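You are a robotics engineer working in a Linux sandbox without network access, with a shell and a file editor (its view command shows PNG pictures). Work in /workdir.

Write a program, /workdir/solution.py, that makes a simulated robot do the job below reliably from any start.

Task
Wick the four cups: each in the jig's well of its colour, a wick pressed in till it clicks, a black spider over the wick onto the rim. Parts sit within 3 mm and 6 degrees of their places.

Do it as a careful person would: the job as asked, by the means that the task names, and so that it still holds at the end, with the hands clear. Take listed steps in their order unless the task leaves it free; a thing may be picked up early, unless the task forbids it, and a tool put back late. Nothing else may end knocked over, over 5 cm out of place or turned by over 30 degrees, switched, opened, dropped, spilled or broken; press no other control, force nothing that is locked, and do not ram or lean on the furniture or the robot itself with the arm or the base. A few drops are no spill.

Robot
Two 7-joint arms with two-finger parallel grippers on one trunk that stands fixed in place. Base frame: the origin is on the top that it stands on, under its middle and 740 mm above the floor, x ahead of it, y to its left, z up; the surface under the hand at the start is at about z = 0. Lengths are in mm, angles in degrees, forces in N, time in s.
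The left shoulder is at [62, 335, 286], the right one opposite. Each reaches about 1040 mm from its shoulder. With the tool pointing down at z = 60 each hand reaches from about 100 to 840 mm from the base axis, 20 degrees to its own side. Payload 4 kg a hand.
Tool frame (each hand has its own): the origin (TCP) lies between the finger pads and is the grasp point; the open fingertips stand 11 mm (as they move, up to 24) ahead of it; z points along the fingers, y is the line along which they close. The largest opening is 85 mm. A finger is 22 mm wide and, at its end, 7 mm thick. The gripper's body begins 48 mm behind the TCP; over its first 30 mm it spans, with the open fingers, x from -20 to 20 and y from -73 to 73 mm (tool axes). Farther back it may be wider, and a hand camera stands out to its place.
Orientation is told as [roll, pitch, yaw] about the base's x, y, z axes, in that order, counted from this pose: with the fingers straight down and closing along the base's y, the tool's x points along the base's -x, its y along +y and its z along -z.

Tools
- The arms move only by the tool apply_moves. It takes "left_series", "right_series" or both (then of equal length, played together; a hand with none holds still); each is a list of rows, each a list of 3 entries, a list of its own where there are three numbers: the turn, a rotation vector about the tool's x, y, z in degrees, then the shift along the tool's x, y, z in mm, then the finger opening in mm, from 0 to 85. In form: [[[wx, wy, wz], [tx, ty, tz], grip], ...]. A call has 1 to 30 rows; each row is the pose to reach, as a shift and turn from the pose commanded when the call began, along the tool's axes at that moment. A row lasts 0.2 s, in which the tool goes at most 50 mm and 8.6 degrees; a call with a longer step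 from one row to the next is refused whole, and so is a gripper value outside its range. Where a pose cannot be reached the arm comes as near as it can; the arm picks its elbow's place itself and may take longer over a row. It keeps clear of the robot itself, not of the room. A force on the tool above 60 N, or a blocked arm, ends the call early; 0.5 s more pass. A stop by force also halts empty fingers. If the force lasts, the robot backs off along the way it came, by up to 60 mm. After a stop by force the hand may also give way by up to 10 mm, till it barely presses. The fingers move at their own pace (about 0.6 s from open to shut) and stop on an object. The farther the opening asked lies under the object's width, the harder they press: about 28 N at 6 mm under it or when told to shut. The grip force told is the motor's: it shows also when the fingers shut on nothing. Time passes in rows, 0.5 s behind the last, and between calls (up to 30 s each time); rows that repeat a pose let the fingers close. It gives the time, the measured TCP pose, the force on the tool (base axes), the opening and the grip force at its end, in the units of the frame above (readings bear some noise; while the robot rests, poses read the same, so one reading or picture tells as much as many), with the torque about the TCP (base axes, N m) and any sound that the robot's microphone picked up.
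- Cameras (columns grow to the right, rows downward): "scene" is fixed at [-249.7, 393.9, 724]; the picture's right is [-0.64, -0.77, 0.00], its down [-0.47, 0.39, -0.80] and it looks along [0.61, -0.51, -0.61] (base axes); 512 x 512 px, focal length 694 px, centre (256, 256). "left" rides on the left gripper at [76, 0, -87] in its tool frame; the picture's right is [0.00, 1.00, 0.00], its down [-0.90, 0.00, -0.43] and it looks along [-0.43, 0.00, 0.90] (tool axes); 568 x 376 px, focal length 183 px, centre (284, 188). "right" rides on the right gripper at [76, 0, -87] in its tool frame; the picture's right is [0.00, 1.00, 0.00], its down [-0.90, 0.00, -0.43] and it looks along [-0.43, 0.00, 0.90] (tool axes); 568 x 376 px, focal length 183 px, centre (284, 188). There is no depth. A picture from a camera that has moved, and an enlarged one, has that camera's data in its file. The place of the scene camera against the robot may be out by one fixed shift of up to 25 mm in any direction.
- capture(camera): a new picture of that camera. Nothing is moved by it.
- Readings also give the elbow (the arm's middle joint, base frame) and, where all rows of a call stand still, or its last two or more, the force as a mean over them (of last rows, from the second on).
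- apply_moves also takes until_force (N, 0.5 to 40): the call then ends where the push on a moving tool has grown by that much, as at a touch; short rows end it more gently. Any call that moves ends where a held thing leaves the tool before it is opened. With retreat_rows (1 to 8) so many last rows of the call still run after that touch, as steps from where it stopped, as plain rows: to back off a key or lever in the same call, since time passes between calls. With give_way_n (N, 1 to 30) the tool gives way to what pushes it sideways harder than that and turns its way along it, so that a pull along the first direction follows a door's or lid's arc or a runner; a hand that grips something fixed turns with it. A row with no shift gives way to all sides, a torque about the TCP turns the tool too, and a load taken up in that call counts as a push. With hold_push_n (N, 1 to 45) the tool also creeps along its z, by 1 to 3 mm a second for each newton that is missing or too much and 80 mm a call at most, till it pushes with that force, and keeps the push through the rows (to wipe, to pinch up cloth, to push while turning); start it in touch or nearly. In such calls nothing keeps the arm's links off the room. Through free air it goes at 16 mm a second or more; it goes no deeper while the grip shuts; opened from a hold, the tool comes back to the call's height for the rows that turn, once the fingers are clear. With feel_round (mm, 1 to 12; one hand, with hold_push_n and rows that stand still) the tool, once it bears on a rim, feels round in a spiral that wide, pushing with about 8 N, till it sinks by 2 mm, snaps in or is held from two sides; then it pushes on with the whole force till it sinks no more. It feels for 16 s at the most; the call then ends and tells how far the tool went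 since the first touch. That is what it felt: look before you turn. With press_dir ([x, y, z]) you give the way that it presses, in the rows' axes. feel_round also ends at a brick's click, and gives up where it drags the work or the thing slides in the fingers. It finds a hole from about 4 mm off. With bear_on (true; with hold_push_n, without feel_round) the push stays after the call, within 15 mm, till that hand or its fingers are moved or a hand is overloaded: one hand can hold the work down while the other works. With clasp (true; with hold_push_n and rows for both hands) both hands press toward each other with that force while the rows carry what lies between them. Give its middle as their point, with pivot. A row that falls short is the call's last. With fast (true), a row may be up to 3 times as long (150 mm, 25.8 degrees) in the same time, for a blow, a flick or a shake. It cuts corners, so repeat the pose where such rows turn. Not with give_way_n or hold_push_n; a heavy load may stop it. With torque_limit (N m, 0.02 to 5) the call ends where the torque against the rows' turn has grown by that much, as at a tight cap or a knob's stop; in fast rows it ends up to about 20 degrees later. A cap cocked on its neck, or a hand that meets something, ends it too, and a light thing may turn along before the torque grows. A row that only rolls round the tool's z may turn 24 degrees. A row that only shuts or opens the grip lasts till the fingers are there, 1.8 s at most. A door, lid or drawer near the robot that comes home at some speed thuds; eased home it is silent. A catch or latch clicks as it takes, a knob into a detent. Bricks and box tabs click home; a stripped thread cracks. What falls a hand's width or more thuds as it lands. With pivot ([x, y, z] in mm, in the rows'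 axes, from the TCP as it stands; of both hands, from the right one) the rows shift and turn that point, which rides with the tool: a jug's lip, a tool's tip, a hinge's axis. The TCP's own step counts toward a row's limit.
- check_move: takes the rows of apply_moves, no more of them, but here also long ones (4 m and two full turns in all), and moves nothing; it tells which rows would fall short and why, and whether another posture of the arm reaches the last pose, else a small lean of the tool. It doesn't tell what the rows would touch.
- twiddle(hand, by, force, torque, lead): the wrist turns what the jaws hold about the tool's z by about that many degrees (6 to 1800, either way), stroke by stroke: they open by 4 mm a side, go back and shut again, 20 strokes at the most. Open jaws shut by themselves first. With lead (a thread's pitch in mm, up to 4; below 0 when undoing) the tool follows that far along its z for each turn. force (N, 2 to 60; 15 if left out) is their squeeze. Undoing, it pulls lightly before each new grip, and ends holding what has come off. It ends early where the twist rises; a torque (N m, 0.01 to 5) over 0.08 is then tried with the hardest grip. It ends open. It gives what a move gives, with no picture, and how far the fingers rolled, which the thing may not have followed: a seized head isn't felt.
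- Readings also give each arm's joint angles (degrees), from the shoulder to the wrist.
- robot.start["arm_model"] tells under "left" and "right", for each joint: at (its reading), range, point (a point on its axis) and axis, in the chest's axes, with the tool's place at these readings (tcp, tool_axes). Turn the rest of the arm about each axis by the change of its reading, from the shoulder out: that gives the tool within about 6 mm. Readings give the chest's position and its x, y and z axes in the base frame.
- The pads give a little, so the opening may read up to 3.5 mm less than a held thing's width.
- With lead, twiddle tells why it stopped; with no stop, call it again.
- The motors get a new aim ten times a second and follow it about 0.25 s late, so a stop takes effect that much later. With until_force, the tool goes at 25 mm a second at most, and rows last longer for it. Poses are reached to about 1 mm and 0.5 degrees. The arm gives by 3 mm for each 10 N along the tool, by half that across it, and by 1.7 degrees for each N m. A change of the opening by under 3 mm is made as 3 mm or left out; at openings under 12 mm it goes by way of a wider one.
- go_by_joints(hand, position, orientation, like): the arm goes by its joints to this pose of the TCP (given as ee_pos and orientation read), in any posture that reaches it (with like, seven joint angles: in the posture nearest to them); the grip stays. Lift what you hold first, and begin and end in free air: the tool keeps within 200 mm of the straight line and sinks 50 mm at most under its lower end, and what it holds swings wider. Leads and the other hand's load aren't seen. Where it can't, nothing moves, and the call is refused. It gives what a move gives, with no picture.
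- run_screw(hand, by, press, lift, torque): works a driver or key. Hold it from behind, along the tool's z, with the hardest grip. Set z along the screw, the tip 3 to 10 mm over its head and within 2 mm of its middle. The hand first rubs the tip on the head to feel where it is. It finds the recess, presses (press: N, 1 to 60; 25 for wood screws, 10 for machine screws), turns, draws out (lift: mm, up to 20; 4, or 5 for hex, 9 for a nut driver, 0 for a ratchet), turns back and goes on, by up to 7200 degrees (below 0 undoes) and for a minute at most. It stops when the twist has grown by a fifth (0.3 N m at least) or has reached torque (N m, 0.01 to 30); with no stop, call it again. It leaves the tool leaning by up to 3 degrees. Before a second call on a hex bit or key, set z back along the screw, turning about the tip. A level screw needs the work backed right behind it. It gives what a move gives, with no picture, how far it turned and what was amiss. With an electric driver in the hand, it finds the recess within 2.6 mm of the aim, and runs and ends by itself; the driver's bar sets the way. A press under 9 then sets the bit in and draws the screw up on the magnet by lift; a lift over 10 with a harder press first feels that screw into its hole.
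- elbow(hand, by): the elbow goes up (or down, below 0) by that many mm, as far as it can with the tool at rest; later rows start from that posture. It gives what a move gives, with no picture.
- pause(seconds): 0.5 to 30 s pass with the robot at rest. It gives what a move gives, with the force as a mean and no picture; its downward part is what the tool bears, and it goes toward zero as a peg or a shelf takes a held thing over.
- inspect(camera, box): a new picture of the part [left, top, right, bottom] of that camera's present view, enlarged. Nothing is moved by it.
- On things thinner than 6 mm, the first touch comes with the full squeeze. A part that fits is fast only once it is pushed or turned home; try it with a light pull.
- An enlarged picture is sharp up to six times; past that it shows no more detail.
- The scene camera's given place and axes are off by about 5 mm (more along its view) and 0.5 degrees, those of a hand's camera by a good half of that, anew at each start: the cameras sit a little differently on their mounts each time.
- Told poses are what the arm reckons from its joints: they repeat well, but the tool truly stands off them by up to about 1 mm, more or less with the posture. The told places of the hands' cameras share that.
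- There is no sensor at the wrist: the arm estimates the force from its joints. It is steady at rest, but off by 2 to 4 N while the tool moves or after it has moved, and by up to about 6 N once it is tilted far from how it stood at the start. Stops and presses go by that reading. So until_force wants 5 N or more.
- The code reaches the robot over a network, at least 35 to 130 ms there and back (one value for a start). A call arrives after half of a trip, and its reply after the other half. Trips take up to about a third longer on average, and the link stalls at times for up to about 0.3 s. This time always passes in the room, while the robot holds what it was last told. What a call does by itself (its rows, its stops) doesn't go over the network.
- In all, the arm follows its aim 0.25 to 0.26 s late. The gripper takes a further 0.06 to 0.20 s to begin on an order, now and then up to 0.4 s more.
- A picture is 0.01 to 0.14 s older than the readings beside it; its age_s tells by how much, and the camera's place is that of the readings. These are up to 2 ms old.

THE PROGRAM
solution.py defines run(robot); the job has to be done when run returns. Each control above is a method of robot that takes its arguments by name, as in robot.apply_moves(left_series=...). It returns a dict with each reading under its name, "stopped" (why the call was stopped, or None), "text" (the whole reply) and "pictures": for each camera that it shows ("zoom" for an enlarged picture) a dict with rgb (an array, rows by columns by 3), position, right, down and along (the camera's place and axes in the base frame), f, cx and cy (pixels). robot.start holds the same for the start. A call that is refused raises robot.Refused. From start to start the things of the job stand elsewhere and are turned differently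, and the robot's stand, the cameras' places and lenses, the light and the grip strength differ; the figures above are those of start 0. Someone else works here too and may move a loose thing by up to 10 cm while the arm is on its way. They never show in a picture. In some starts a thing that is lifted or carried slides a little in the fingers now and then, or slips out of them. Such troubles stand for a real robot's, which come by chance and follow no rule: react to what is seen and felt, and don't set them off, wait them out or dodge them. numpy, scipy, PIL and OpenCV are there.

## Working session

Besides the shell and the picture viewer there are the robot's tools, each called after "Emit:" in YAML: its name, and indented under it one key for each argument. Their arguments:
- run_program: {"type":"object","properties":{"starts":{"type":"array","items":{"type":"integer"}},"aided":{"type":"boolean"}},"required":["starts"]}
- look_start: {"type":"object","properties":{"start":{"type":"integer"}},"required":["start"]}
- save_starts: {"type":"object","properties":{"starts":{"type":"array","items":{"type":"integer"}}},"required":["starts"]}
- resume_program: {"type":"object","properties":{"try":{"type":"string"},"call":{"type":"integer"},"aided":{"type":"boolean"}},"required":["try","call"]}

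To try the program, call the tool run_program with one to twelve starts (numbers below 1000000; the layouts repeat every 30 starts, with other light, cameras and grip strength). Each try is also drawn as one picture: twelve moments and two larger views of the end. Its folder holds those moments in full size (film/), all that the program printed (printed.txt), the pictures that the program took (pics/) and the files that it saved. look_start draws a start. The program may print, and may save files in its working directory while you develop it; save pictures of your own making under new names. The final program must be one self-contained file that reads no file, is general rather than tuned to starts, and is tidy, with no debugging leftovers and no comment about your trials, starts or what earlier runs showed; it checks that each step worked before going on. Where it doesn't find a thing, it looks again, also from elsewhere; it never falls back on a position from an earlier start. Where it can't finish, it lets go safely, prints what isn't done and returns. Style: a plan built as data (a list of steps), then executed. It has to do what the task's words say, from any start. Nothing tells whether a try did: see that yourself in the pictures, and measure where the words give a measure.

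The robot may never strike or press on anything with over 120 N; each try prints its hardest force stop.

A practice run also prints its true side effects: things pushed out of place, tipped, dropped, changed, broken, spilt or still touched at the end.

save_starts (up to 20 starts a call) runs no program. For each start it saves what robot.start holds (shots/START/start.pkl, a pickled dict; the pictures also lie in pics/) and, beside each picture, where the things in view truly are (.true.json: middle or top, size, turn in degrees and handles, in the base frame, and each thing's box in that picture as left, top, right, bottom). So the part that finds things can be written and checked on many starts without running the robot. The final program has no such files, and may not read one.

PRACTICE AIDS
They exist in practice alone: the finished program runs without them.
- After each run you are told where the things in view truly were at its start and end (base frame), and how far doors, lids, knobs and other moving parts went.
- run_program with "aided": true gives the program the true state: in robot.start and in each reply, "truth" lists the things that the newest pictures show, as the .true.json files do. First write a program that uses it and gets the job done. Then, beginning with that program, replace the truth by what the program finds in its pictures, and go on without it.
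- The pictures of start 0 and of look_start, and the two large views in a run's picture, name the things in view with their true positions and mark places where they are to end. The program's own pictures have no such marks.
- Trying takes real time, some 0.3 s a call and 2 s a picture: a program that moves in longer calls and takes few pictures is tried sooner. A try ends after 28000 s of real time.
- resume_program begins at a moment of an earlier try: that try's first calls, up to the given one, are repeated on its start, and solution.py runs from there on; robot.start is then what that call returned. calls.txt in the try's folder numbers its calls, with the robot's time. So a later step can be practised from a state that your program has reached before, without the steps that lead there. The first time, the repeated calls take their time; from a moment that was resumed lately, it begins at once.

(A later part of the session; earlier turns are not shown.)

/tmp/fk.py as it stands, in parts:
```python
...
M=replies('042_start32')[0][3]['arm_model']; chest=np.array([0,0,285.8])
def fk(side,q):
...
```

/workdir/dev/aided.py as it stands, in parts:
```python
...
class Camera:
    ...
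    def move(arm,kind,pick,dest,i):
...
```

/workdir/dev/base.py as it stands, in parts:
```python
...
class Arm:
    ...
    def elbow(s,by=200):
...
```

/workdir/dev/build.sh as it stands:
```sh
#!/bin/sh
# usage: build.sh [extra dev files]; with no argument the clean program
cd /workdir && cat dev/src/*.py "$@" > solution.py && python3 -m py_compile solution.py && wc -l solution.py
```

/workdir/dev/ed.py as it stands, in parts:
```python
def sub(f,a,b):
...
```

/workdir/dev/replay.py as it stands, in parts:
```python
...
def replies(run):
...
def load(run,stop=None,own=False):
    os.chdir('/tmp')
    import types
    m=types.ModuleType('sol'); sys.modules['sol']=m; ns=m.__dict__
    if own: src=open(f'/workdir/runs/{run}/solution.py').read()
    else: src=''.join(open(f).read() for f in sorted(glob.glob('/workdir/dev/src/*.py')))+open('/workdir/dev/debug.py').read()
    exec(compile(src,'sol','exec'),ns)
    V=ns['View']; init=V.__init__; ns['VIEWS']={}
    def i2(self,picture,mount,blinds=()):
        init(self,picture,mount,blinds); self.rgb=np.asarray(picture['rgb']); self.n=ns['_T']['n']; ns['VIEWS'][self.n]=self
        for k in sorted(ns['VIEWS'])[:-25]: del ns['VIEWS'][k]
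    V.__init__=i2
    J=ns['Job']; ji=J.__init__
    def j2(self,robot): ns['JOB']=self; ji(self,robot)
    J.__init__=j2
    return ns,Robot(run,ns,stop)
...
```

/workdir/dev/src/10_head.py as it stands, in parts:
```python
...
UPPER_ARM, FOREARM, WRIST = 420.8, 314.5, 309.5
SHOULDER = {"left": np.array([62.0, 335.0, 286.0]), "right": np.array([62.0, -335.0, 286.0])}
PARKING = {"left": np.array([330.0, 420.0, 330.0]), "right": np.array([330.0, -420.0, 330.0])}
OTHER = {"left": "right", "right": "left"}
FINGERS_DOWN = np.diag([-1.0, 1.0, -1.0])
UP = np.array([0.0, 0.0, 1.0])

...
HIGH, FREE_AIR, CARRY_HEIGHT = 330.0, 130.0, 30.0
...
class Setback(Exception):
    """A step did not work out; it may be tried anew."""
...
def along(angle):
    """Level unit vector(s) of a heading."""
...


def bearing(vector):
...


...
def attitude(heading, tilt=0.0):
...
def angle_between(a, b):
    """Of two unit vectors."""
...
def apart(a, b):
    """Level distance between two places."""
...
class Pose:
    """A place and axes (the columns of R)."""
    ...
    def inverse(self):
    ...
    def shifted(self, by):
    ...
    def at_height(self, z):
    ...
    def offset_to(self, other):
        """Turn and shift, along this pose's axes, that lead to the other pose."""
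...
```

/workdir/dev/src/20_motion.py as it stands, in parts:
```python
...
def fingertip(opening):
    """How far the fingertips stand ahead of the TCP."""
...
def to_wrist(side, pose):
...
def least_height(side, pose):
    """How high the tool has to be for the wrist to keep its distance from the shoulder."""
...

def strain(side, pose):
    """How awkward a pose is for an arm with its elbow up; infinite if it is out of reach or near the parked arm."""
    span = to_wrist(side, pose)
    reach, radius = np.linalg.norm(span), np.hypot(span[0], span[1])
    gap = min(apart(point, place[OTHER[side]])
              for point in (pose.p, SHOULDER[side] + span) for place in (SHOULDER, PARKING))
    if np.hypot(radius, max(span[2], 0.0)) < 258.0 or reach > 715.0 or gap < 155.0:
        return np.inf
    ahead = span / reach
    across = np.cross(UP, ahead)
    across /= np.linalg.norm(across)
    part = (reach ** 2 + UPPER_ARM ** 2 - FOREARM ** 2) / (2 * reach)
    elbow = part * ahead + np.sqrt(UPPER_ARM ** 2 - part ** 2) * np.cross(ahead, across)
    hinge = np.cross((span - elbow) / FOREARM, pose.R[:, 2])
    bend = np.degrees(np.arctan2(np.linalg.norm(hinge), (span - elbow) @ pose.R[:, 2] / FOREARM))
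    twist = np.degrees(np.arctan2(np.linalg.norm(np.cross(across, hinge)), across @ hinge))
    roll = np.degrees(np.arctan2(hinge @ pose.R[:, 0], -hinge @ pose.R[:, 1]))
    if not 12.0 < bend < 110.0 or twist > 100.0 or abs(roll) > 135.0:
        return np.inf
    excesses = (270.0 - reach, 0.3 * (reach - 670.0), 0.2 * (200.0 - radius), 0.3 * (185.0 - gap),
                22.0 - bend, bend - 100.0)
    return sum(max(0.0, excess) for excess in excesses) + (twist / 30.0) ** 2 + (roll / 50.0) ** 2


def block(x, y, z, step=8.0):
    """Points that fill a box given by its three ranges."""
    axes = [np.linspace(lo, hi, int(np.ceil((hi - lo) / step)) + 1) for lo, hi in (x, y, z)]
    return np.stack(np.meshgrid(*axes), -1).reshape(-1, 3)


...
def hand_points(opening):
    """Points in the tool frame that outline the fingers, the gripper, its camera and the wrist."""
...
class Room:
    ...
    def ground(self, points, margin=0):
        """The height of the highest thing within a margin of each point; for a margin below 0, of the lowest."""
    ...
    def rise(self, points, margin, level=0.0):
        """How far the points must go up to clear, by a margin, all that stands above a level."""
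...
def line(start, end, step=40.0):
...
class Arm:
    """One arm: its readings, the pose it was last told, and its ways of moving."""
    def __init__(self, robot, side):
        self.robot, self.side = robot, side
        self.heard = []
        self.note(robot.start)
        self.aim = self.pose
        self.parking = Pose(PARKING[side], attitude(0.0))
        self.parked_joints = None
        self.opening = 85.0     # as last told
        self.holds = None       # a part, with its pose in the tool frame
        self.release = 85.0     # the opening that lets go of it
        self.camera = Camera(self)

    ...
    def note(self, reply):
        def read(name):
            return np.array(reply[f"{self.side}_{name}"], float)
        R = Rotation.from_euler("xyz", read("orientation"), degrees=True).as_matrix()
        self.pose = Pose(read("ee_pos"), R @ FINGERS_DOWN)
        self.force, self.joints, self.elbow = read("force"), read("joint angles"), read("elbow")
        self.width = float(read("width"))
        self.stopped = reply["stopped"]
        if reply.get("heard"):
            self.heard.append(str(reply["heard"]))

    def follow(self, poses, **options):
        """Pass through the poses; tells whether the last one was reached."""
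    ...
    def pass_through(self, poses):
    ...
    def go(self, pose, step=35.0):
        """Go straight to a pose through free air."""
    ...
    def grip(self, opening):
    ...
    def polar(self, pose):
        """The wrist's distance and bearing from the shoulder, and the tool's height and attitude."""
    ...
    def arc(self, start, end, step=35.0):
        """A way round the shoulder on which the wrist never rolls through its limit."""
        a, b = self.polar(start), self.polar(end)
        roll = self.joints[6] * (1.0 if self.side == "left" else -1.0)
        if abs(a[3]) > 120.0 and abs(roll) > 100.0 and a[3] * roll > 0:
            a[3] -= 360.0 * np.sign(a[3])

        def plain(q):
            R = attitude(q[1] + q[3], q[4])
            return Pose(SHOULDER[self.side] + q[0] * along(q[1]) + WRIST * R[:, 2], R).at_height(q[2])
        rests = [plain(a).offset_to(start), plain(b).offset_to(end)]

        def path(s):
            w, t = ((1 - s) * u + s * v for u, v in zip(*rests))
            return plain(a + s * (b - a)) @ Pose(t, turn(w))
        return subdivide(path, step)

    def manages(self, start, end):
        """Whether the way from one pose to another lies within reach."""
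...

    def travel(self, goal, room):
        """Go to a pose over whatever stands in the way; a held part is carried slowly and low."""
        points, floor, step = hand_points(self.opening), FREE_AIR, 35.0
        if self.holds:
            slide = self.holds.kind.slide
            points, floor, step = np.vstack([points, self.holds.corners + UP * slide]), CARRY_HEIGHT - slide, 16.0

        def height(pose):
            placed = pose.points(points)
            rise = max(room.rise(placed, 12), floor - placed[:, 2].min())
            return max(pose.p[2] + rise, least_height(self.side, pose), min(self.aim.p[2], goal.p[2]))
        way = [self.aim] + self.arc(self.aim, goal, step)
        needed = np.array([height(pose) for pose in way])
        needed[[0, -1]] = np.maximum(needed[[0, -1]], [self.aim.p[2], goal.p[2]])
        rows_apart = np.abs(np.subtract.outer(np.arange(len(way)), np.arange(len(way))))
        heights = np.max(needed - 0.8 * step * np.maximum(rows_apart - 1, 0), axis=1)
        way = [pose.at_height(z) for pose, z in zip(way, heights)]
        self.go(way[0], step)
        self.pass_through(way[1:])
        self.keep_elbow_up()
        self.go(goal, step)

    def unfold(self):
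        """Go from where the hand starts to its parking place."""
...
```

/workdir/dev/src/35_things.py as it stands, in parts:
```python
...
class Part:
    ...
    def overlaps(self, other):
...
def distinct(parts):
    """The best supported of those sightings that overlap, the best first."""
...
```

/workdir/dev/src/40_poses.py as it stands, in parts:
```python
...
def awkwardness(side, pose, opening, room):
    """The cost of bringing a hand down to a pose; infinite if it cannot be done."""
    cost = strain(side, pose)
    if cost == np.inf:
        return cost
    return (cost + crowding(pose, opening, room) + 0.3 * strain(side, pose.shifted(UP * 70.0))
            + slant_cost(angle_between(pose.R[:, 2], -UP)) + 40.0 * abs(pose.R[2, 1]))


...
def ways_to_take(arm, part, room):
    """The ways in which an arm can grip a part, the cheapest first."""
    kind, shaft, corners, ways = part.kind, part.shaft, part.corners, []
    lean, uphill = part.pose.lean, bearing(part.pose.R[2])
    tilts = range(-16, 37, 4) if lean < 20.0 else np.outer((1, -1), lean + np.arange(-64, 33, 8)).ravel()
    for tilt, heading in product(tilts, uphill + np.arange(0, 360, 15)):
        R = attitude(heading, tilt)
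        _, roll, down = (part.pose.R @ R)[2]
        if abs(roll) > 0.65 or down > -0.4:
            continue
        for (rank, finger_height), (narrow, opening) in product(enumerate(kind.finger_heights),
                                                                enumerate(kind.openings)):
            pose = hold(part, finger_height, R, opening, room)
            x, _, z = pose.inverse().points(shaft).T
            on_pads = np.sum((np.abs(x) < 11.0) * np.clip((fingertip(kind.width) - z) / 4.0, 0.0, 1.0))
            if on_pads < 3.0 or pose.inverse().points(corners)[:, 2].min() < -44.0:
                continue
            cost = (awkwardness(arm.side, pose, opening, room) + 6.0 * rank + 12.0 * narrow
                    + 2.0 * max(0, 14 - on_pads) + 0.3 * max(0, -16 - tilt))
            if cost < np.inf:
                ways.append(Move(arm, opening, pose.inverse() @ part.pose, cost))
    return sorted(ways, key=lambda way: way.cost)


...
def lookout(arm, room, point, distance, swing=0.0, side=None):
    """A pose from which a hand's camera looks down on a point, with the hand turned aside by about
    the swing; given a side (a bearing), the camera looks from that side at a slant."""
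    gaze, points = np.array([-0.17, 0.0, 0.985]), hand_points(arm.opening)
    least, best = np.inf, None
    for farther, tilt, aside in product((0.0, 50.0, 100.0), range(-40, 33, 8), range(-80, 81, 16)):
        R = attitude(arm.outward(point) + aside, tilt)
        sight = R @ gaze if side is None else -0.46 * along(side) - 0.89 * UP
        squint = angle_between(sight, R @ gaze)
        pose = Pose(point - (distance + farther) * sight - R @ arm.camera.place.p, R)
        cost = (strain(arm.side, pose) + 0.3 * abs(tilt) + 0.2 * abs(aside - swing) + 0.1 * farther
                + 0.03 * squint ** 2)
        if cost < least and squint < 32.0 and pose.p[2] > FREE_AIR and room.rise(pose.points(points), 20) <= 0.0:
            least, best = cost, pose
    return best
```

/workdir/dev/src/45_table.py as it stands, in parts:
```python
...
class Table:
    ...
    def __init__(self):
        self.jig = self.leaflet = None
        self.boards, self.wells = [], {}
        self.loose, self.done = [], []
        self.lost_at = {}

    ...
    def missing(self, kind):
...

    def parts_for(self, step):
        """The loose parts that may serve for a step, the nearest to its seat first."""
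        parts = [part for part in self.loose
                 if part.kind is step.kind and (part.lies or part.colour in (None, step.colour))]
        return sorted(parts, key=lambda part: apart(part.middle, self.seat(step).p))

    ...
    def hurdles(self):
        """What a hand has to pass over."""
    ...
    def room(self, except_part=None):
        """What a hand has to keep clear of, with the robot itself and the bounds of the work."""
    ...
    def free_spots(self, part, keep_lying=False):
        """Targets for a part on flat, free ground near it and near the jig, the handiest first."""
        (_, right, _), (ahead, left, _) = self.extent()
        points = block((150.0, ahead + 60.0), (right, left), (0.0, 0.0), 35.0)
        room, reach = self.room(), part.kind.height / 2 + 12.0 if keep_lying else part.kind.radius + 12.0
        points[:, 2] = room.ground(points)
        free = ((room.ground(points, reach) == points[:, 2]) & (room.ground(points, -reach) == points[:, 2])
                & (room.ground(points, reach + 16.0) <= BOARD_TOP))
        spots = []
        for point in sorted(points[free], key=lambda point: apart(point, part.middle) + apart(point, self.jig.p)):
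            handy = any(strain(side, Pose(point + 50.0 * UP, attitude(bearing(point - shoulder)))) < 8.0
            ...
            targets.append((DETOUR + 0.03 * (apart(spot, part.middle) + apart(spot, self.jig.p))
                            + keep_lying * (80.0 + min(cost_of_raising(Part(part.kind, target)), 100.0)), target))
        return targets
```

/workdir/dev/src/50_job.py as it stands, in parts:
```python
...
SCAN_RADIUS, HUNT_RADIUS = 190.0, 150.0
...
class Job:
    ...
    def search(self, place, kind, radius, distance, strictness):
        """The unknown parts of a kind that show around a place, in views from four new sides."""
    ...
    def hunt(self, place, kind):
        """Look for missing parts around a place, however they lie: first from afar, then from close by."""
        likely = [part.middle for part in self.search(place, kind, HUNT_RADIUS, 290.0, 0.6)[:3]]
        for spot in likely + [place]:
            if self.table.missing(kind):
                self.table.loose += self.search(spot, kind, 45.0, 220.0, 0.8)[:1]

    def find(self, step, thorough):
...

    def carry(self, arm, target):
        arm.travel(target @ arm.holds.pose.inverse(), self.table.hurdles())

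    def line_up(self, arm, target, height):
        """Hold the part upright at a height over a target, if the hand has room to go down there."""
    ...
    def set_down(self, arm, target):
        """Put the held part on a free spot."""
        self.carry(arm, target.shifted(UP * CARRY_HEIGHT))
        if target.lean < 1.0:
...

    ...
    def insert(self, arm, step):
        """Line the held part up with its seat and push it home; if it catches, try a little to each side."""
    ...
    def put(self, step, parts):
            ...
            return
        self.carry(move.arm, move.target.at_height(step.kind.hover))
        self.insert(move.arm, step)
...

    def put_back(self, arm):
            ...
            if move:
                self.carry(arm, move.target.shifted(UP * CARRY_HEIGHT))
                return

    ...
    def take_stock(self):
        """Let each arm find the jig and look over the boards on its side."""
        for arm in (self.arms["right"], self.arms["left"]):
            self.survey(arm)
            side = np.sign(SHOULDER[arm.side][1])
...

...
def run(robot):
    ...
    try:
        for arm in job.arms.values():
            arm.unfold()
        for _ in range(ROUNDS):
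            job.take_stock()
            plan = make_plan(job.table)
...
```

```bash
cd /workdir; cat dev/post.py; echo ------; cat dev/debug.py; echo -----; cat dev/t_rest.py; echo -----; cat dev/snap.py; echo ----; cat dev/ed.py; ls /tmp/fk.py; ls runs | tail -30
```

```text
import sys,glob; sys.path.insert(0,'/workdir/dev')
from replay import *
for f in sorted(glob.glob('/workdir/dev/src/*.py')): exec(open(f).read())
np.set_printoptions(suppress=True,linewidth=200,precision=1)
def pose_of(rep,s): return Pose(np.array(rep[s+'_ee_pos']),Rotation.from_euler('xyz',rep[s+'_orientation'],degrees=True).as_matrix()@FINGERS_DOWN)
def nominal(side,pose):
    span=to_wrist(side,pose); reach=np.linalg.norm(span); ahead=span/reach
    across=np.cross(UP,ahead); across/=np.linalg.norm(across)
    part=(reach**2+UPPER_ARM**2-FOREARM**2)/(2*reach)
    elbow=part*ahead+np.sqrt(UPPER_ARM**2-part**2)*np.cross(ahead,across)
    fore=(span-elbow)/FOREARM; hinge=np.cross(fore,pose.R[:,2])
    bend=angle_between(fore,pose.R[:,2])
    twist=np.degrees(np.arctan2(np.cross(across,hinge)@fore,across@hinge))
    roll=np.degrees(np.arctan2(hinge@pose.R[:,0],-hinge@pose.R[:,1]))
    lean=np.degrees(np.arctan2(elbow@along(bearing(span)),elbow[2]))
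    return np.array([bearing(span),lean,0,angle_between(elbow/UPPER_ARM,fore),twist,bend,roll]),elbow+SHOULDER[side]
if __name__=='__main__':
    for s in ('left','right'):
        n=0
        for run in sorted(glob.glob('/workdir/runs/04[2-5]*')):
            L=replies(run.split('/')[-1])
            for x in L[::7]:
                rep=x[3]
                if s+'_elbow' not in rep: continue
                J=np.array(rep[s+'_joint angles'])
                if abs(J[2])<2 and abs(J[4])>12 and n<5:
                    q,e=nominal(s,pose_of(rep,s)); print(s,J,q,np.array(rep[s+'_elbow'])-e); n+=1
    for run in sorted(glob.glob('/workdir/runs/04[2-5]*')):
        L=[x for x in replies(run.split('/')[-1]) if 'left_elbow' in x[3]]
        out=[]
        for a,b in zip(L,L[1:]):
            s='right'
            if b[1]=='apply_moves' and s+'_series' in b[2] and b[3][s+'_grip_force']>8 and len(b[2][s+'_series'])>6 and 'until_force' not in b[2]:
                ea,eb=(np.array(x[3][s+'_elbow'])-nominal(s,pose_of(x[3],s))[1] for x in (a,b))
                out.append((round(eb[1]-ea[1]),round(b[3][s+'_joint angles'][2]-a[3][s+'_joint angles'][2]),round(b[3][s+'_elbow'][1])))
        print(run[-11:],out)
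------


# ---- dev logging
import pickle, time, traceback
_LOG = open('dev.log', 'w'); _VIEWS = []; _T = {'t': 0, 'n': 0}
np.set_printoptions(suppress=True, linewidth=200, precision=1)
def dlog(*a): print(f"{_T['t']:6.1f} p{_T['n']:03d}", *a, file=_LOG, flush=True)
def _fmt(x):
    if isinstance(x, Part): return f"{x.colour or ''} {x.kind.name}@{np.round(x.pose.p,1)} yaw{x.pose.yaw:.0f} lean{x.pose.lean:.1f} s{x.support:.2f}"
    if isinstance(x, Pose): return f"{np.round(x.p,1)} yaw{x.yaw:.1f}"
    if isinstance(x, Move):
        g = x.target @ x.held.inverse(); return f"cost{x.cost:.0f} {x.arm.side} open{x.opening:.0f} tcp@{x.held.inverse().p} to {_fmt(x.target)} lean{x.target.lean:.0f} polar{np.round(x.arm.polar(g))}"
    if isinstance(x, Arm): return f"{x.side[0]}{np.round(x.pose.p,1)} w{x.width}"
    if isinstance(x, Kind): return x.name
    if isinstance(x, (list, tuple)): return '[' + ', '.join(_fmt(y) for y in x[:12]) + ']'
    if isinstance(x, float): return f"{x:.1f}"
    return str(x)[:80]
def _wrap(cls, name, after=None):
    f = getattr(cls, name)
    def g(self, *a, **k):
        t = time.process_time()
        try: r = f(self, *a, **k)
        except Setback as e:
            dlog('  !', name, e); raise
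        t = time.process_time() - t
        dlog(name, after(self, r, *a) if after else _fmt(a) + ' -> ' + _fmt(r), f'cpu{t:.0f}' if t > 2 else ''); return r
    setattr(cls, name, g)
_note = Arm.note
def _n(self, reply):
    _note(self, reply); _T['t'] = reply.get('time', 0)
    if reply.get('heard'): dlog('    heard', reply['heard'])
    if reply['stopped'] and 'as much as was asked' not in reply['stopped']: dlog('    STOP', reply['stopped'][:90], self.pose.p, self.width)
    if any('out of reach' in k for k in reply): dlog('    SHORT', self.side, self.polar(self.pose), self.joints)
Arm.note = _n
_wrap(Job, 'calibrate', lambda s, r, arm, f: f"{r} {arm.camera.mount.p} jig {_fmt(s.table.jig)} {list(s.table.wells)}")
_wrap(Job, 'survey', lambda s, r, arm: f"leaflet {s.table.leaflet and _fmt(s.table.leaflet)} boards {[b.mean(0)[:2] for b in s.table.boards]}")
_wrap(Job, 'scan', lambda s, r, c, kind: f"{np.round(c[:2])} " + _fmt([p for p in s.table.loose if p.kind is kind]))
_wrap(Job, 'search', lambda s, r, c, kind, rad, *a: f"{np.round(c)} r{rad} " + _fmt(r[:5]))
_wrap(Job, 'plan', lambda s, r, p, *a: _fmt(p) + ' -> ' + _fmt(r) + (f" from polar{np.round(r.arm.polar(p.pose @ r.held.inverse()))} roll{(p.pose @ r.held.inverse()).R[2,1]:.2f}" if r else ''))
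_wrap(Job, 'measure', lambda s, r, arm, p, k: _fmt(p))
_wrap(Job, 'take', lambda s, r, p, m: _fmt(m.arm))
_mih = Job.measure_in_hand
def _m(self, arm):
    b = arm.holds.pose
    try: _mih(self, arm)
    except Setback as e: dlog('  !', e); raise
    a = arm.holds.pose; dlog('in hand', 'shift', a.p - b.p, 'turn', b.offset_to(a)[0])
Job.measure_in_hand = _m
_wrap(Job, 'aim_at', lambda s, r, *a: _fmt(r))
_wrap(Job, 'lower', lambda s, r, arm, l: f"above {r:.1f} F{arm.force}")
_wrap(Job, 'press', lambda s, r, arm: f"{r} F{arm.force} foot {arm.load.pose.p}")
_wrap(Table, 'is_home', lambda s, r, st, p: f"{r} {st} {_fmt(p)} seat {_fmt(s.seat(st))}")
_wrap(Job, 'recover', lambda s, r: f"{_fmt(s.busy)} lost {[(k.name, v) for k, v in s.table.lost_at.items()]}")
class _Rec:
    def __init__(self, robot):
        self.r = robot; self.Refused = robot.Refused; self.start = robot.start; self.n = 0
        self.f = open('replies.pkl', 'wb'); self.dump('start', {}, robot.start)
    def dump(self, name, kw, rep):
        d = dict(rep); d['pictures'] = {c: {k: v for k, v in p.items() if k != 'rgb'} for c, p in rep.get('pictures', {}).items()}
        d.pop('text', None); pickle.dump((self.n, name, kw, d), self.f); self.f.flush()
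    def __getattr__(self, name):
        def call(**kw):
            self.n += 1; _T['n'] = self.n
            try: rep = getattr(self.r, name)(**kw)
            except self.Refused as e:
                self.dump(name, kw, {'refused': str(e)}); raise
            self.dump(name, kw, rep); return rep
        return call
_run = run
def run(robot):
    t = time.process_time()
    try: _run(robot if hasattr(type(robot), 'replay') else _Rec(robot))
    except Exception:
        dlog(traceback.format_exc()); raise
    finally: dlog('END cpu', round(time.process_time() - t))
-----
def test(job, robot):
    t = job.table
    kinds = [CUP] if not t.done else [WICK, SPIDER]
    side = 1 if not t.done else -1
    t.loose = []
    for arm in [job.busy] + [a for a in job.arms.values() if a is not job.busy]:
        arm.holds = None; arm.parked_joints = arm.joints; arm.park(t.hurdles()); arm.parked_joints = arm.joints
    for board, kind in product(t.boards, KINDS):
        if t.missing(kind) and (board.mean(0)[1] > 0) == (kind is CUP): job.scan(board.mean(0), kind)
    for kind in kinds:
        t.lost_at[kind] = t.jig.p + [30, 110 * side, 0]
    for step in [s for s in make_plan(t) if s.kind in kinds]:
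        job.carry_out(step)
    job.review(); job.withdraw()
    print('done:', len(t.done))
-----
"""snap.py test.py run:call ... : builds a solution that restores the job's state after one of those calls and runs test(job, robot)."""
import sys,base64,subprocess,zlib;sys.path.insert(0,'/workdir/dev')
from replay import *
def state(run,call):
    cache=f'/workdir/runs/{run}/state{call}.pkl'
    if not os.path.exists(cache):
        ns,r=load(run,stop=call,own=True);play(ns,r);J=ns['JOB'];j=J.table
        P=lambda p:None if p is None else (p.p.tolist(),p.R.tolist())
        T=lambda p:None if p is None else (p.kind.name,P(p.pose),p.colour,p.support)
        rep=[x[3] for x in r.log[:call+1] if 'left_ee_pos' in x[3]][-1]
        st=dict(key=[float(rep['time'])]+list(rep['left_ee_pos'])+list(rep['right_ee_pos']),name=f'{run}:{call}',jig=P(j.jig),leaflet=P(j.leaflet),boards=[b.tolist() for b in j.boards],wells=j.wells,loose=[T(p) for p in j.loose],
            seated=[(s.kind.name,s.colour,None) for s in j.done],lost={k.name:list(map(float,v)) for k,v in j.lost_at.items()},busy=J.busy.side,
            arms={s:(P(a.camera.mount),a.opening,T(a.holds),P(a.aim),a.release) for s,a in J.arms.items()})
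        pickle.dump(st,open(cache,'wb'))
    return pickle.load(open(cache,'rb'))
if __name__=='__main__':
    S=[state(a.split(':')[0],int(a.split(':')[1])) for a in sys.argv[2:]]
    open('/workdir/dev/restore.py','w').write(f'''
import base64, zlib
_ST = pickle.loads(zlib.decompress(base64.b64decode({base64.b64encode(zlib.compress(pickle.dumps(S)))!r})))
def restore(robot):
    J = Job(robot); j = J.table; K = {{k.name: k for k in KINDS}}; r = robot.start
    s = min(_ST, key=lambda s: np.abs(np.array(s['key']) - np.r_[r['time'], r['left_ee_pos'], r['right_ee_pos']]).sum()); dlog('restored', s['name'])
    P = lambda p: None if p is None else Pose(np.array(p[0]), np.array(p[1]))
    T = lambda t: None if t is None else Part(K[t[0]], P(t[1]), t[2], t[3])
    j.jig, j.leaflet, j.boards, j.wells = P(s['jig']), P(s['leaflet']), [np.array(b) for b in s['boards']], s['wells']
    j.loose = [T(t) for t in s['loose']]; j.done = [Step(K[k], c) for k, c, t in s['seated']]
    j.lost_at = {{K[k]: np.array(v) for k, v in s.get('lost', {{}}).items()}}; J.busy = J.arms[s['busy']]
    for side, (m, o, h, a, *rel) in s['arms'].items():
        arm = J.arms[side]; arm.camera.mount, arm.opening, arm.holds, arm.aim = P(m), o, T(h), P(a); arm.release = (rel or [85.0])[0]
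    return J
def _run(robot): test(restore(robot), robot)
''')
    subprocess.run(['/workdir/dev/build.sh','dev/debug.py','dev/restore.py',sys.argv[1]])
----
def sub(f,a,b):
    f='/workdir/dev/src/'+f if '/' not in f else f
    s=open(f).read(); assert s.count(a)==1,(f,a,s.count(a)); open(f,'w').write(s.replace(a,b))
/tmp/fk.py
024_start27
025_start1
026_start0
027_start2
028_start8
029_start11
030_start20
031_start23
032_start5
033_start22
034_start27
035_start9
036_start105
036_start3
037_start105
038_start105
039_start27
040_start2
041_start2
042_start32
042_start34
042_start42
042_start46
042_start50
042_start53
042_start57
042_start59
043_start2
044_start27
045_start11
```

```bash
cd /workdir; cp -r dev/src dev/src_v2b; cat > /tmp/e1.py <<'EOF'
exec(open('/workdir/dev/ed.py').read())
s=open('/workdir/dev/src/20_motion.py').read()
a=s.index('def strain('); b=s.index('def block(')
s=s[:a]+'''def posture(side, pose):
    """The joint angles with which an arm reaches a pose with its elbow up, and where the elbow then is."""
    span, mirror = to_wrist(side, pose), np.sign(SHOULDER[side][1])
    ahead, across = span / np.linalg.norm(span), along(bearing(span) + 90.0)
    reach = np.clip(np.linalg.norm(span), UPPER_ARM - FOREARM + 1.0, UPPER_ARM + FOREARM - 1.0)
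    part = (reach ** 2 + UPPER_ARM ** 2 - FOREARM ** 2) / (2 * reach)
    upper = part * ahead + np.sqrt(UPPER_ARM ** 2 - part ** 2) * np.cross(ahead, across)
    fore = (reach * ahead - upper) / FOREARM
    hinge = np.cross(fore, pose.R[:, 2])
    joints = [-mirror * bearing(span), bearing((upper[2], upper @ along(bearing(span)))), 0.0,
              angle_between(upper / UPPER_ARM, fore),
              mirror * bearing((across @ hinge, np.cross(across, hinge) @ fore)),
              angle_between(fore, pose.R[:, 2]),
              -mirror * bearing((-hinge @ pose.R[:, 1], hinge @ pose.R[:, 0]))]
    return joints, SHOULDER[side] + upper


def strain(side, pose, room=None):
    """How awkward a pose is for an arm; infinite if it is out of reach, or too near the robot or a wall."""
    span = to_wrist(side, pose)
    reach, radius = np.linalg.norm(span), np.hypot(span[0], span[1])
    gap = min(apart(point, place) - girth for point in (pose.p, SHOULDER[side] + span)
              for place, girth in ((SHOULDER[OTHER[side]], 155.0), (PARKING[OTHER[side]], 155.0), ((0.0, 0.0), 110.0)))
    if np.hypot(radius, max(span[2], 0.0)) < 258.0 or reach > 715.0 or gap < 0.0:
        return np.inf
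    (*_, twist, bend, roll), elbow = posture(side, pose)
    if not 12.0 < bend < 110.0 or abs(twist) > 100.0 or abs(roll) > 135.0:
        return np.inf
    if room and room.ground(elbow + ELBOW_SPACE).max() > elbow[2]:
        return np.inf
    excesses = (270.0 - reach, 0.3 * (reach - 670.0), 0.2 * (200.0 - radius), 0.3 * (30.0 - gap),
                22.0 - bend, bend - 100.0)
    return sum(max(0.0, excess) for excess in excesses) + (twist / 30.0) ** 2 + (roll / 50.0) ** 2


'''+s[b:]
a=s.index('    def travel(')
s=s[:a]+'''    def hop(self, pose):
        """Go a short way through free air by the joints, which keeps the elbow from wandering."""
        orientation = Rotation.from_matrix(pose.R @ FINGERS_DOWN).as_euler("xyz", degrees=True)
        try:
            self.note(self.robot.go_by_joints(hand=self.side, position=pose.p.tolist(),
                                              orientation=orientation.tolist(), like=posture(self.side, pose)[0]))
        except self.robot.Refused as refusal:
            raise Setback(f"the {self.side} hand: {refusal}") from None
        self.aim = self.pose if self.stopped else pose
        if self.stopped:
            raise Setback(f"the {self.side} hand: {self.stopped}")

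    def heights(self, way, points, floor, margin, room):
        """How high the tool has to be at each pose of a way for its points to clear a floor and the room."""
        def height(pose):
            placed = pose.points(points)
            return max(pose.p[2] + max(room.rise(placed, margin), floor - placed[:, 2].min()),
                       least_height(self.side, pose))
        return np.array([height(pose) for pose in way])

    def travel(self, goal, room):
        """Take the empty hand to a pose, over whatever stands in the way."""
        way = [self.aim] + self.arc(self.aim, goal)
        needed = ndimage.maximum_filter1d(self.heights(way, hand_points(self.opening), FREE_AIR, 20, room), 7)
        way = [pose.at_height(max(pose.p[2], z)) for pose, z in zip(way, needed)]
        self.go(way[0])
        if abs(self.width - self.opening) > 2.5:
            self.grip(self.opening)
        for pose in way[:0:-3][::-1]:
            self.hop(pose)
        self.go(goal)

    def carry(self, target, room):
        """Bring the held part into a target pose, slowly and low over whatever stands in the way."""
        goal, slide, step = target @ self.holds.pose.inverse(), self.holds.kind.slide, 16.0
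        way = [self.aim] + self.arc(self.aim, goal, step)
        points = np.vstack([hand_points(self.opening), self.holds.corners + UP * slide])
        needed = np.maximum(self.heights(way, points, CARRY_HEIGHT - slide, 12, room), min(self.aim.p[2], goal.p[2]))
        needed[[0, -1]] = np.maximum(needed[[0, -1]], [self.aim.p[2], goal.p[2]])
        rows_apart = np.abs(np.subtract.outer(np.arange(len(way)), np.arange(len(way))))
        heights = np.max(needed - 0.8 * step * np.maximum(rows_apart - 1, 0), axis=1)
        way = [pose.at_height(z) for pose, z in zip(way, heights)]
        self.go(way[0], step)
        self.pass_through(way[1:])
        self.go(goal, step)

    def park(self, room):
        """Go to the parking place; if the way there is barred, straight up and then by the joints."""
        parking, self.opening = Pose(PARKING[self.side], attitude(0.0)), 85.0
        try:
            self.travel(parking, room)
        except Setback:
            self.follow(line(self.aim, self.aim.at_height(HIGH)))
            self.hop(parking)
'''
open('/workdir/dev/src/20_motion.py','w').write(s)
sub('20_motion.py','''        self.parking = Pose(PARKING[side], attitude(0.0))
        self.parked_joints = None
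''','')
sub('20_motion.py','''        self.force, self.joints, self.elbow = read("force"), read("joint angles"), read("elbow")
        self.width = float(read("width"))
''','''        self.force, self.width = read("force"), float(read("width"))
''')
sub('20_motion.py','''        roll = self.joints[6] * (1.0 if self.side == "left" else -1.0)
        if abs(a[3]) > 120.0 and abs(roll) > 100.0 and a[3] * roll > 0:
            a[3] -= 360.0 * np.sign(a[3])
''','')
sub('10_head.py','''OTHER = {"left": "right", "right": "left"}
''','''OTHER = {"left": "right", "right": "left"}
ELBOW_SPACE = 105.0 * np.array([[1, 0, 0], [0, 1, 0], [-1, 0, 0], [0, -1, 0]])
''')
sub('40_poses.py','''    cost = strain(side, pose)
    if cost''','''    cost = strain(side, pose, room)
    if cost''')
sub('40_poses.py','cost = (strain(arm.side, pose) + 0.3 * abs(tilt)','cost = (strain(arm.side, pose, room) + 0.3 * abs(tilt)')
sub('40_poses.py','''            x, _, z = pose.inverse().points(shaft).T
            on_pads = np.sum((np.abs(x) < 11.0) * np.clip((fingertip(kind.width) - z) / 4.0, 0.0, 1.0))
            if on_pads < 3.0 or pose.inverse().points(corners)[:, 2].min() < -44.0:
                continue
            cost = (awkwardness(arm.side, pose, opening, room) + 6.0 * rank + 12.0 * narrow
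                    + 2.0 * max(0, 14 - on_pads) + 0.3 * max(0, -16 - tilt))
''','''            x, _, z = pose.inverse().points(shaft).T
            bite = np.max(np.minimum(11.0 - np.abs(x), tip - z))
            x, y, z = pose.inverse().points(corners).T
            crushed = (np.abs(x) < 14.0) & (np.abs(y) > kind.width / 2 + 1.5) & (z < tip + 1.0)
            if bite < 3.0 or crushed.any() or z.min() < -44.0:
                continue
            cost = (awkwardness(arm.side, pose, opening, room) + 6.0 * rank + 12.0 * narrow
                    + 8.0 * max(0.0, 7.0 - bite) + 0.3 * max(0, -16 - tilt))
''')
sub('40_poses.py','''    kind, shaft, corners, ways = part.kind, part.shaft, part.corners, []
    lean, uphill = part.pose.lean, bearing(part.pose.R[2])
''','''    kind, shaft, corners, ways = part.kind, part.shaft, part.corners, []
    tip, lean, uphill = fingertip(kind.width), part.pose.lean, bearing(part.pose.R[2])
''')
sub('45_table.py','keep_lying * (80.0 + min(','keep_lying * (130.0 + min(')
sub('45_table.py','''        self.loose, self.done = [], []
''','''        self.loose, self.doubted, self.done = [], [], []
''')
sub('45_table.py','''    def parts_for(self''','''    def give_a_try(self, doubtful):
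        """Enter the best of some doubtful sightings, unless it has had its try."""
        for part in distinct(doubtful):
            if not any(part.overlaps(other) for other in self.doubted):
                self.doubted.append(replace(part))
                self.loose.append(part)
                return

    def parts_for(self''')
sub('50_job.py','''        likely = [part.middle for part in self.search(place, kind, HUNT_RADIUS, 290.0, 0.6)[:3]]
        for spot in likely + [place]:
            if self.table.missing(kind):
                self.table.loose += self.search(spot, kind, 45.0, 220.0, 0.8)[:1]
''','''        table, sure, doubtful = self.table, [], []
        for spot in [part.middle for part in self.search(place, kind, HUNT_RADIUS, 290.0, 0.6)[:3]] + [place]:
            for part in self.search(spot, kind, 45.0, 220.0, 0.8)[:1] if table.missing(kind) else ():
                (sure if part.support > kind.support else doubtful).append(part)
                table.loose += [part] if part in sure else []
        if not sure:
            table.give_a_try(doubtful)
''')
sub('50_job.py','''    def carry(self, arm, target):
        arm.travel(target @ arm.holds.pose.inverse(), self.table.hurdles())

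''','')
sub('50_job.py','self.carry(arm, target.shifted(UP * CARRY_HEIGHT))','arm.carry(target.shifted(UP * CARRY_HEIGHT), self.table.hurdles())')
sub('50_job.py','self.carry(move.arm, move.target.at_height(step.kind.hover))','move.arm.carry(move.target.at_height(step.kind.hover), table.hurdles())')
sub('50_job.py','self.carry(arm, move.target.shifted(UP * CARRY_HEIGHT))','arm.carry(move.target.shifted(UP * CARRY_HEIGHT), self.table.hurdles())')
sub('50_job.py','''        for arm in job.arms.values():
            arm.unfold()
''','''        for arm in job.arms.values():
            arm.go(arm.aim.at_height(max(arm.aim.p[2], HIGH + 10.0)))
            arm.park(job.table.hurdles())
''')
sub('50_job.py','''        """Let each arm find the jig and look over the boards on its side."""
''','''        """Let each arm find the jig and look over the boards on its side."""
        self.table.doubted = []
''')
sub('/workdir/dev/debug.py',"self.polar(self.pose), self.joints)","self.polar(self.pose), reply[self.side + '_joint angles'])")
sub('/workdir/dev/t_rest.py',"arm.holds = None; arm.parked_joints = arm.joints; arm.park(t.hurdles()); arm.parked_joints = arm.joints","arm.holds = None; arm.park(t.hurdles())")
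EOF
python3 /tmp/e1.py && cat > /tmp/t1.py <<'EOF'
import sys,glob; sys.path.insert(0,'/workdir/dev')
from replay import *
for f in sorted(glob.glob('/workdir/dev/src/*.py')): exec(open(f).read())
np.set_printoptions(suppress=True,linewidth=200,precision=1)
def pose_of(rep,s): return Pose(np.array(rep[s+'_ee_pos']),Rotation.from_euler('xyz',rep[s+'_orientation'],degrees=True).as_matrix()@FINGERS_DOWN)
for s in ('left','right'):
    n=0
    for run in sorted(glob.glob('/workdir/runs/04[2-5]*')):
        L=replies(run.split('/')[-1])
        for x in L[::7]:
            rep=x[3]
            if s+'_elbow' not in rep: continue
            J=np.array(rep[s+'_joint angles'])
            if abs(J[2])<2 and abs(J[4])>12 and n<4:
                q,e=posture(s,pose_of(rep,s)); print(s,J,np.array(q),np.array(rep[s+'_elbow'])-e); n+=1
EOF
python3 /tmp/t1.py; cat dev/pl.py
```

```text
import sys,time,pickle,glob
for f in sorted(glob.glob('/workdir/dev/src/*.py')): exec(open(f).read())
np.set_printoptions(suppress=True,linewidth=200,precision=1)
K={k.name:k for k in KINDS}
P=lambda p:None if p is None else Pose(np.array(p[0]),np.array(p[1]))
def mkjob(run):
    s=run.split('_start')[1]
    st=pickle.load(open(glob.glob(f'/workdir/runs/01[34]_start{s}/state*.pkl')[0],'rb'))
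    j=Job.__new__(Job); j.table=t=Table(); j.arms={}
    for side in SHOULDER:
        a=Arm.__new__(Arm); a.side=side; a.joints=np.zeros(7); j.arms[side]=a
    j.busy=j.arms[st['busy']]
    t.jig,t.leaflet,t.boards,t.wells=P(st['jig']),P(st['leaflet']),[np.array(b) for b in st['boards']],st['wells']
    t.done=[Step(K[k],c) for k,c,_ in st['seated']]
    return j
if __name__=='__main__':
  kind=K[sys.argv[1]]
  for run,L in pickle.load(open(f'/workdir/dev/found_{kind.name}.pkl','rb')).items():
    j=mkjob(run); t=j.table
    t.loose=distinct([Part(kind,Pose(p,R),c,s) for p,R,c,s in L])
    for part in t.loose:
        t0=time.time(); step=Step(kind,list(t.wells)[0]); seat=t.seat(step)
        if kind is not CUP: t.done=[s for s in t.done if s.kind is CUP]
        direct=[(0.0,seat@upright(0,0,0,y)) for y in np.arange(0,360,kind.period or 15.)] if not part.lies else []
        m=j.plan(part,direct,t.free_spots(part),t.free_spots(part,True))
        rel=t.jig.inverse().points(part.middle)
        d='NONE'
        if m:
            g=part.pose@m.held.inverse(); h=m.target@m.held.inverse()
            d=f"cost{m.cost:.0f} {m.arm.side[0]} open{m.opening:.0f} tcp{m.held.inverse().p} from{np.round(m.arm.polar(g))} roll{g.R[2,1]:.2f} to {'seat' if apart(m.target.p,seat.p)<1 else np.round(m.target.p)} L{m.target.lean:.0f} {np.round(m.arm.polar(h))}"
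        print(run[:3],f'{time.time()-t0:.1f}s rel{np.round(rel)} L{part.pose.lean:.0f}',d,flush=True)
```

```bash
cd /workdir; cat dev/replay.py | head -60; ls runs/045_start11 runs/042_start32; python3 dev/post.py | head -20
```

```text
"""Replay a recorded run offline: from replay import *; ns, robot = load(run); ns['run'](robot)"""
import pickle, glob, os, sys, numpy as np, cv2
from PIL import Image
class End(BaseException): pass
class Refused(Exception): pass
def replies(run):
    out=[]
    with open(f'/workdir/runs/{run}/replies.pkl','rb') as f:
        while True:
            try: out.append(pickle.load(f))
            except EOFError: return out
class Robot:
    replay=True; Refused=Refused
    def __init__(self,run,ns,stop=None):
        self.run=run; self.log=replies(run); self.n=0; self.ns=ns; self.stop=stop; self.start=self.log[0][3]
        self.files=sorted((f for f in glob.glob(f'/workdir/runs/{run}/pics/*.png') if not os.path.basename(f).startswith('000')),key=lambda f:int(os.path.basename(f).split('_')[0]))
    def __getattr__(self,name):
        def call(**kw):
            self.n+=1; self.ns['_T']['n']=self.n
            if self.n>=len(self.log) or (self.stop and self.n>self.stop): raise End
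            n,nm,k,rep=self.log[self.n]
            if nm!=name: print('DIVERGED at',n,nm,name); raise End
            if 'refused' in rep: raise Refused(rep['refused'])
            for c,p in rep['pictures'].items():
                p['rgb']=np.array(Image.open(self.files.pop(0)).convert('RGB'))
            rep=dict(rep); rep['pictures']={c:dict(p) for c,p in rep['pictures'].items()}
            for p in self.log[self.n][3]['pictures'].values(): p.pop('rgb')
            return rep
        return call
def load(run,stop=None,own=False):
    os.chdir('/tmp')
    import types
    m=types.ModuleType('sol'); sys.modules['sol']=m; ns=m.__dict__
    if own: src=open(f'/workdir/runs/{run}/solution.py').read()
    else: src=''.join(open(f).read() for f in sorted(glob.glob('/workdir/dev/src/*.py')))+open('/workdir/dev/debug.py').read()
    exec(compile(src,'sol','exec'),ns)
    V=ns['View']; init=V.__init__; ns['VIEWS']={}
    def i2(self,picture,mount,blinds=()):
        init(self,picture,mount,blinds); self.rgb=np.asarray(picture['rgb']); self.n=ns['_T']['n']; ns['VIEWS'][self.n]=self
        for k in sorted(ns['VIEWS'])[:-25]: del ns['VIEWS'][k]
    V.__init__=i2
    J=ns['Job']; ji=J.__init__
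    def j2(self,robot): ns['JOB']=self; ji(self,robot)
    J.__init__=j2
    return ns,Robot(run,ns,stop)
def play(ns,robot):
    try: ns['run'](robot)
    except End: pass
    except Exception as e: print('raised',repr(e))
def draw(view,items=(),s=1):
    i=view.rgb.astype(float); im=np.ascontiguousarray(cv2.resize(np.clip(i*190/np.percentile(i,80),0,255).astype(np.uint8),None,fx=s,fy=s,interpolation=cv2.INTER_CUBIC))
    for c in cv2.findContours(view.open,cv2.RETR_LIST,cv2.CHAIN_APPROX_NONE)[0]: cv2.polylines(im,[(c*s).astype(np.int32)],True,(0,255,0))
    for (shape,pose),col in zip(items,[(255,0,0),(0,0,255),(255,255,0),(255,0,255)]*9):
        P,n,_=view.outline(shape,pose)
        for u in view.project(pose.points(P)): cv2.circle(im,(int((u[0]*s-.5)*16),int((u[1]*s-.5)*16)),12,col,-1,cv2.LINE_AA,4)
    cv2.putText(im,str(view.n),(4,14),0,.5,(255,255,0))
    return im
def tile(ims,cols=2):
    h=max(i.shape[0] for i in ims);w=max(i.shape[1] for i in ims);W=np.zeros((h*((len(ims)+cols-1)//cols),w*min(cols,len(ims)),3),np.uint8)
    for k,i in enumerate(ims): W[k//cols*h:k//cols*h+i.shape[0],k%cols*w:k%cols*w+i.shape[1]]=i
runs/042_start32:
calls.txt
dev.log
film.png
printed.txt
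replies.pkl
solution.py

runs/045_start11:
calls.txt
dev.log
film.png
printed.txt
replies.pkl
solution.py
042_start32 [(14, -2, -111), (4, -8, -129), (3, -4, -139), (-6, -8, -150), (19, -22, -90), (-17, 16, -147), (20, -18, -111), (-1, -12, -125), (16, -3, -60), (-14, -18, -149)]
042_start34 [(5, -2, -99), (0, -3, -151), (1, -10, -198), (4, -16, -250), (-9, -20, -89), (-16, -25, -157), (2, -15, -167), (-11, -28, -247)]
042_start42 [(-9, -12, -119), (-2, 4, -132), (9, -2, -182), (-13, -16, -220), (-11, -19, -287), (-6, -14, -325), (-37, -19, -153), (5, -9, -108), (-20, -11, -202), (-57, -32, -220), (-60, -28, -301)]
042_start46 [(17, -6, -147), (1, -3, -157), (9, -4, -156), (3, -4, -154), (35, -21, -93), (18, 7, -127), (6, -2, -84), (-26, -20, -130)]
042_start50 [(-28, -20, -72), (-24, -19, -158), (-26, -19, -250), (-43, -22, -309), (-42, -11, -100), (-66, -27, -195), (-62, -26, -156), (-92, -28, -295)]
042_start53 [(-25, -20, -207), (-21, -16, -229), (-22, -18, -299), (-22, -12, -321), (-23, -10, -173), (-7, 9, -205), (-42, -4, -229), (-85, -3, -288)]
042_start57 [(-24, -18, -140), (-27, -16, -201), (-32, -10, -248), (-45, -7, -291), (-19, 0, -115), (-22, 10, -150), (-74, -17, -179), (-41, 18, -241)]
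042_start59 [(-21, -25, -240), (-18, -20, -285), (-16, -13, -295), (-12, -7, -300), (-35, -32, -230), (-42, -32, -288), (1, 2, -269), (-50, -24, -280)]
/043_start2 [(-9, -3, -252), (-14, -15, -154), (-13, -14, -124), (15, 5, -363), (-9, 6, -72), (-49, -9, -60)]
044_start27 [(93, 38, -5), (-14, -2, -202)]
045_start11 [(4, 0, -243), (-3, -1, -43), (20, 13, -209), (17, 16, -240), (0, 3, -119)]
```

```bash
cd /workdir; cat /tmp/fk.py | head -40; ls shots | head -40 | tr '\n' ' '
```

```text
exec(open('/workdir/dev/post.py').read().split("if __name__")[0])
M=replies('042_start32')[0][3]['arm_model']; chest=np.array([0,0,285.8])
def fk(side,q):
    m=M[side]; T=Pose(np.zeros(3))
    for a,p,ax,qq in zip(m['at'],m['point'],m['axis'],q):
        R=turn(np.array(ax)/np.linalg.norm(ax)*(qq-a)); T=T@Pose(np.array(p)-R@np.array(p),R)
    t=T@Pose(np.array(m['tcp']),np.array(m['tool_axes']).T); return t.shifted(chest)
if __name__=='__main__':
  for s in SHOULDER:
    poses=[Pose(np.array([350.,100,100]),attitude(h,t)) for h,t in((20,25),(-70,30),(60,-20))]
    res=[]
    for sg in product((1,-1),repeat=3):
        e=0
        for p in poses:
            q,_=nominal(s,p); q=q*[sg[0],1,1,1,sg[1],1,sg[2]]
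            w,t=fk(s,q).offset_to(p); e+=np.linalg.norm(w)+np.linalg.norm(t)
        res.append((round(e/3,1),sg))
    print(s,sorted(res)[:3])
0 1 10 11 12 13 14 15 16 17 18 19 2 20 21 22 23 24 25 26 27 28 29 3 30 31 39 4 5 6 7 8 9 
```

```bash
cd /workdir; cp /tmp/fk.py dev/fk.py; cat > /tmp/t2.py <<'EOF'
exec(open('/workdir/dev/fk.py').read().rsplit("if __name__",1)[0])
print({s:M[s]['range'] for s in M})
rng=np.random.default_rng(0)
for s in SHOULDER:
    a=Arm.__new__(Arm); a.side=s
    def rnd():
        while 1:
            p=Pose(np.array([rng.uniform(120,560),rng.uniform(-450,450),rng.uniform(130,330)]),attitude(rng.uniform(-180,180),rng.uniform(-45,45)))
            if strain(s,p)<30: return p
    errs=[];dev=[]
    for k in range(300):
        p,q=rnd(),rnd()
        w,t=fk(s,posture(s,p)[0]).offset_to(p); errs.append([np.linalg.norm(w),np.linalg.norm(t)])
        way=[p]+a.arc(p,q); way=[x.at_height(max(x.p[2],least_height(s,x))) for x in way]
        hops=[way[0]]+way[:0:-3][::-1]; d=np.zeros(3)
        for u,v in zip(hops,hops[1:]):
            qu,qv=np.array(posture(s,u)[0]),np.array(posture(s,v)[0])
            mid=fk(s,(qu+qv)/2).p-(fk(s,qu).p+fk(s,qv).p)/2
            d=np.maximum(d,[np.hypot(*mid[:2]),-mid[2],np.abs(qu-qv).max()])
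        dev.append([*d,a.manages(p,q)])
    dev=np.array(dev); print(s,np.max(errs,0),np.percentile(dev[:,:3],[50,90,99,100],axis=0).T, dev[:,3].mean(), np.percentile(dev[dev[:,3]>0,:3],[50,90,99,100],axis=0).T)
EOF
python3 /tmp/t2.py
```

```text
{'left': [[-175.0, 175.0], [-126.0, 126.0], [-175.0, 175.0], [2.0, 145.0], [-175.0, 175.0], [-117.0, 117.0], [-175.0, 175.0]], 'right': [[-175.0, 175.0], [-126.0, 126.0], [-175.0, 175.0], [2.0, 145.0], [-175.0, 175.0], [-117.0, 117.0], [-175.0, 175.0]]}
left [0.  6.8] [[ 2.5  5.  10.  12.4]
 [ 0.6  2.4  5.2  6.6]
 [19.8 31.8 50.4 62.4]] 0.95 [[ 2.5  5.1 10.1 12.4]
 [ 0.6  2.4  5.3  6.6]
 [19.7 31.9 51.  62.4]]
right [0.  6.8] [[ 2.4  4.9 11.3 15.3]
 [ 0.6  2.3  6.  10.1]
 [19.8 31.4 56.7 87.2]] 0.9433333333333334 [[ 2.5  5.  11.4 15.3]
 [ 0.6  2.4  6.  10.1]
 [19.8 32.  56.9 87.2]]
```

```bash
cd /workdir; dev/build.sh dev/debug.py
```

```text
1877 solution.py
```

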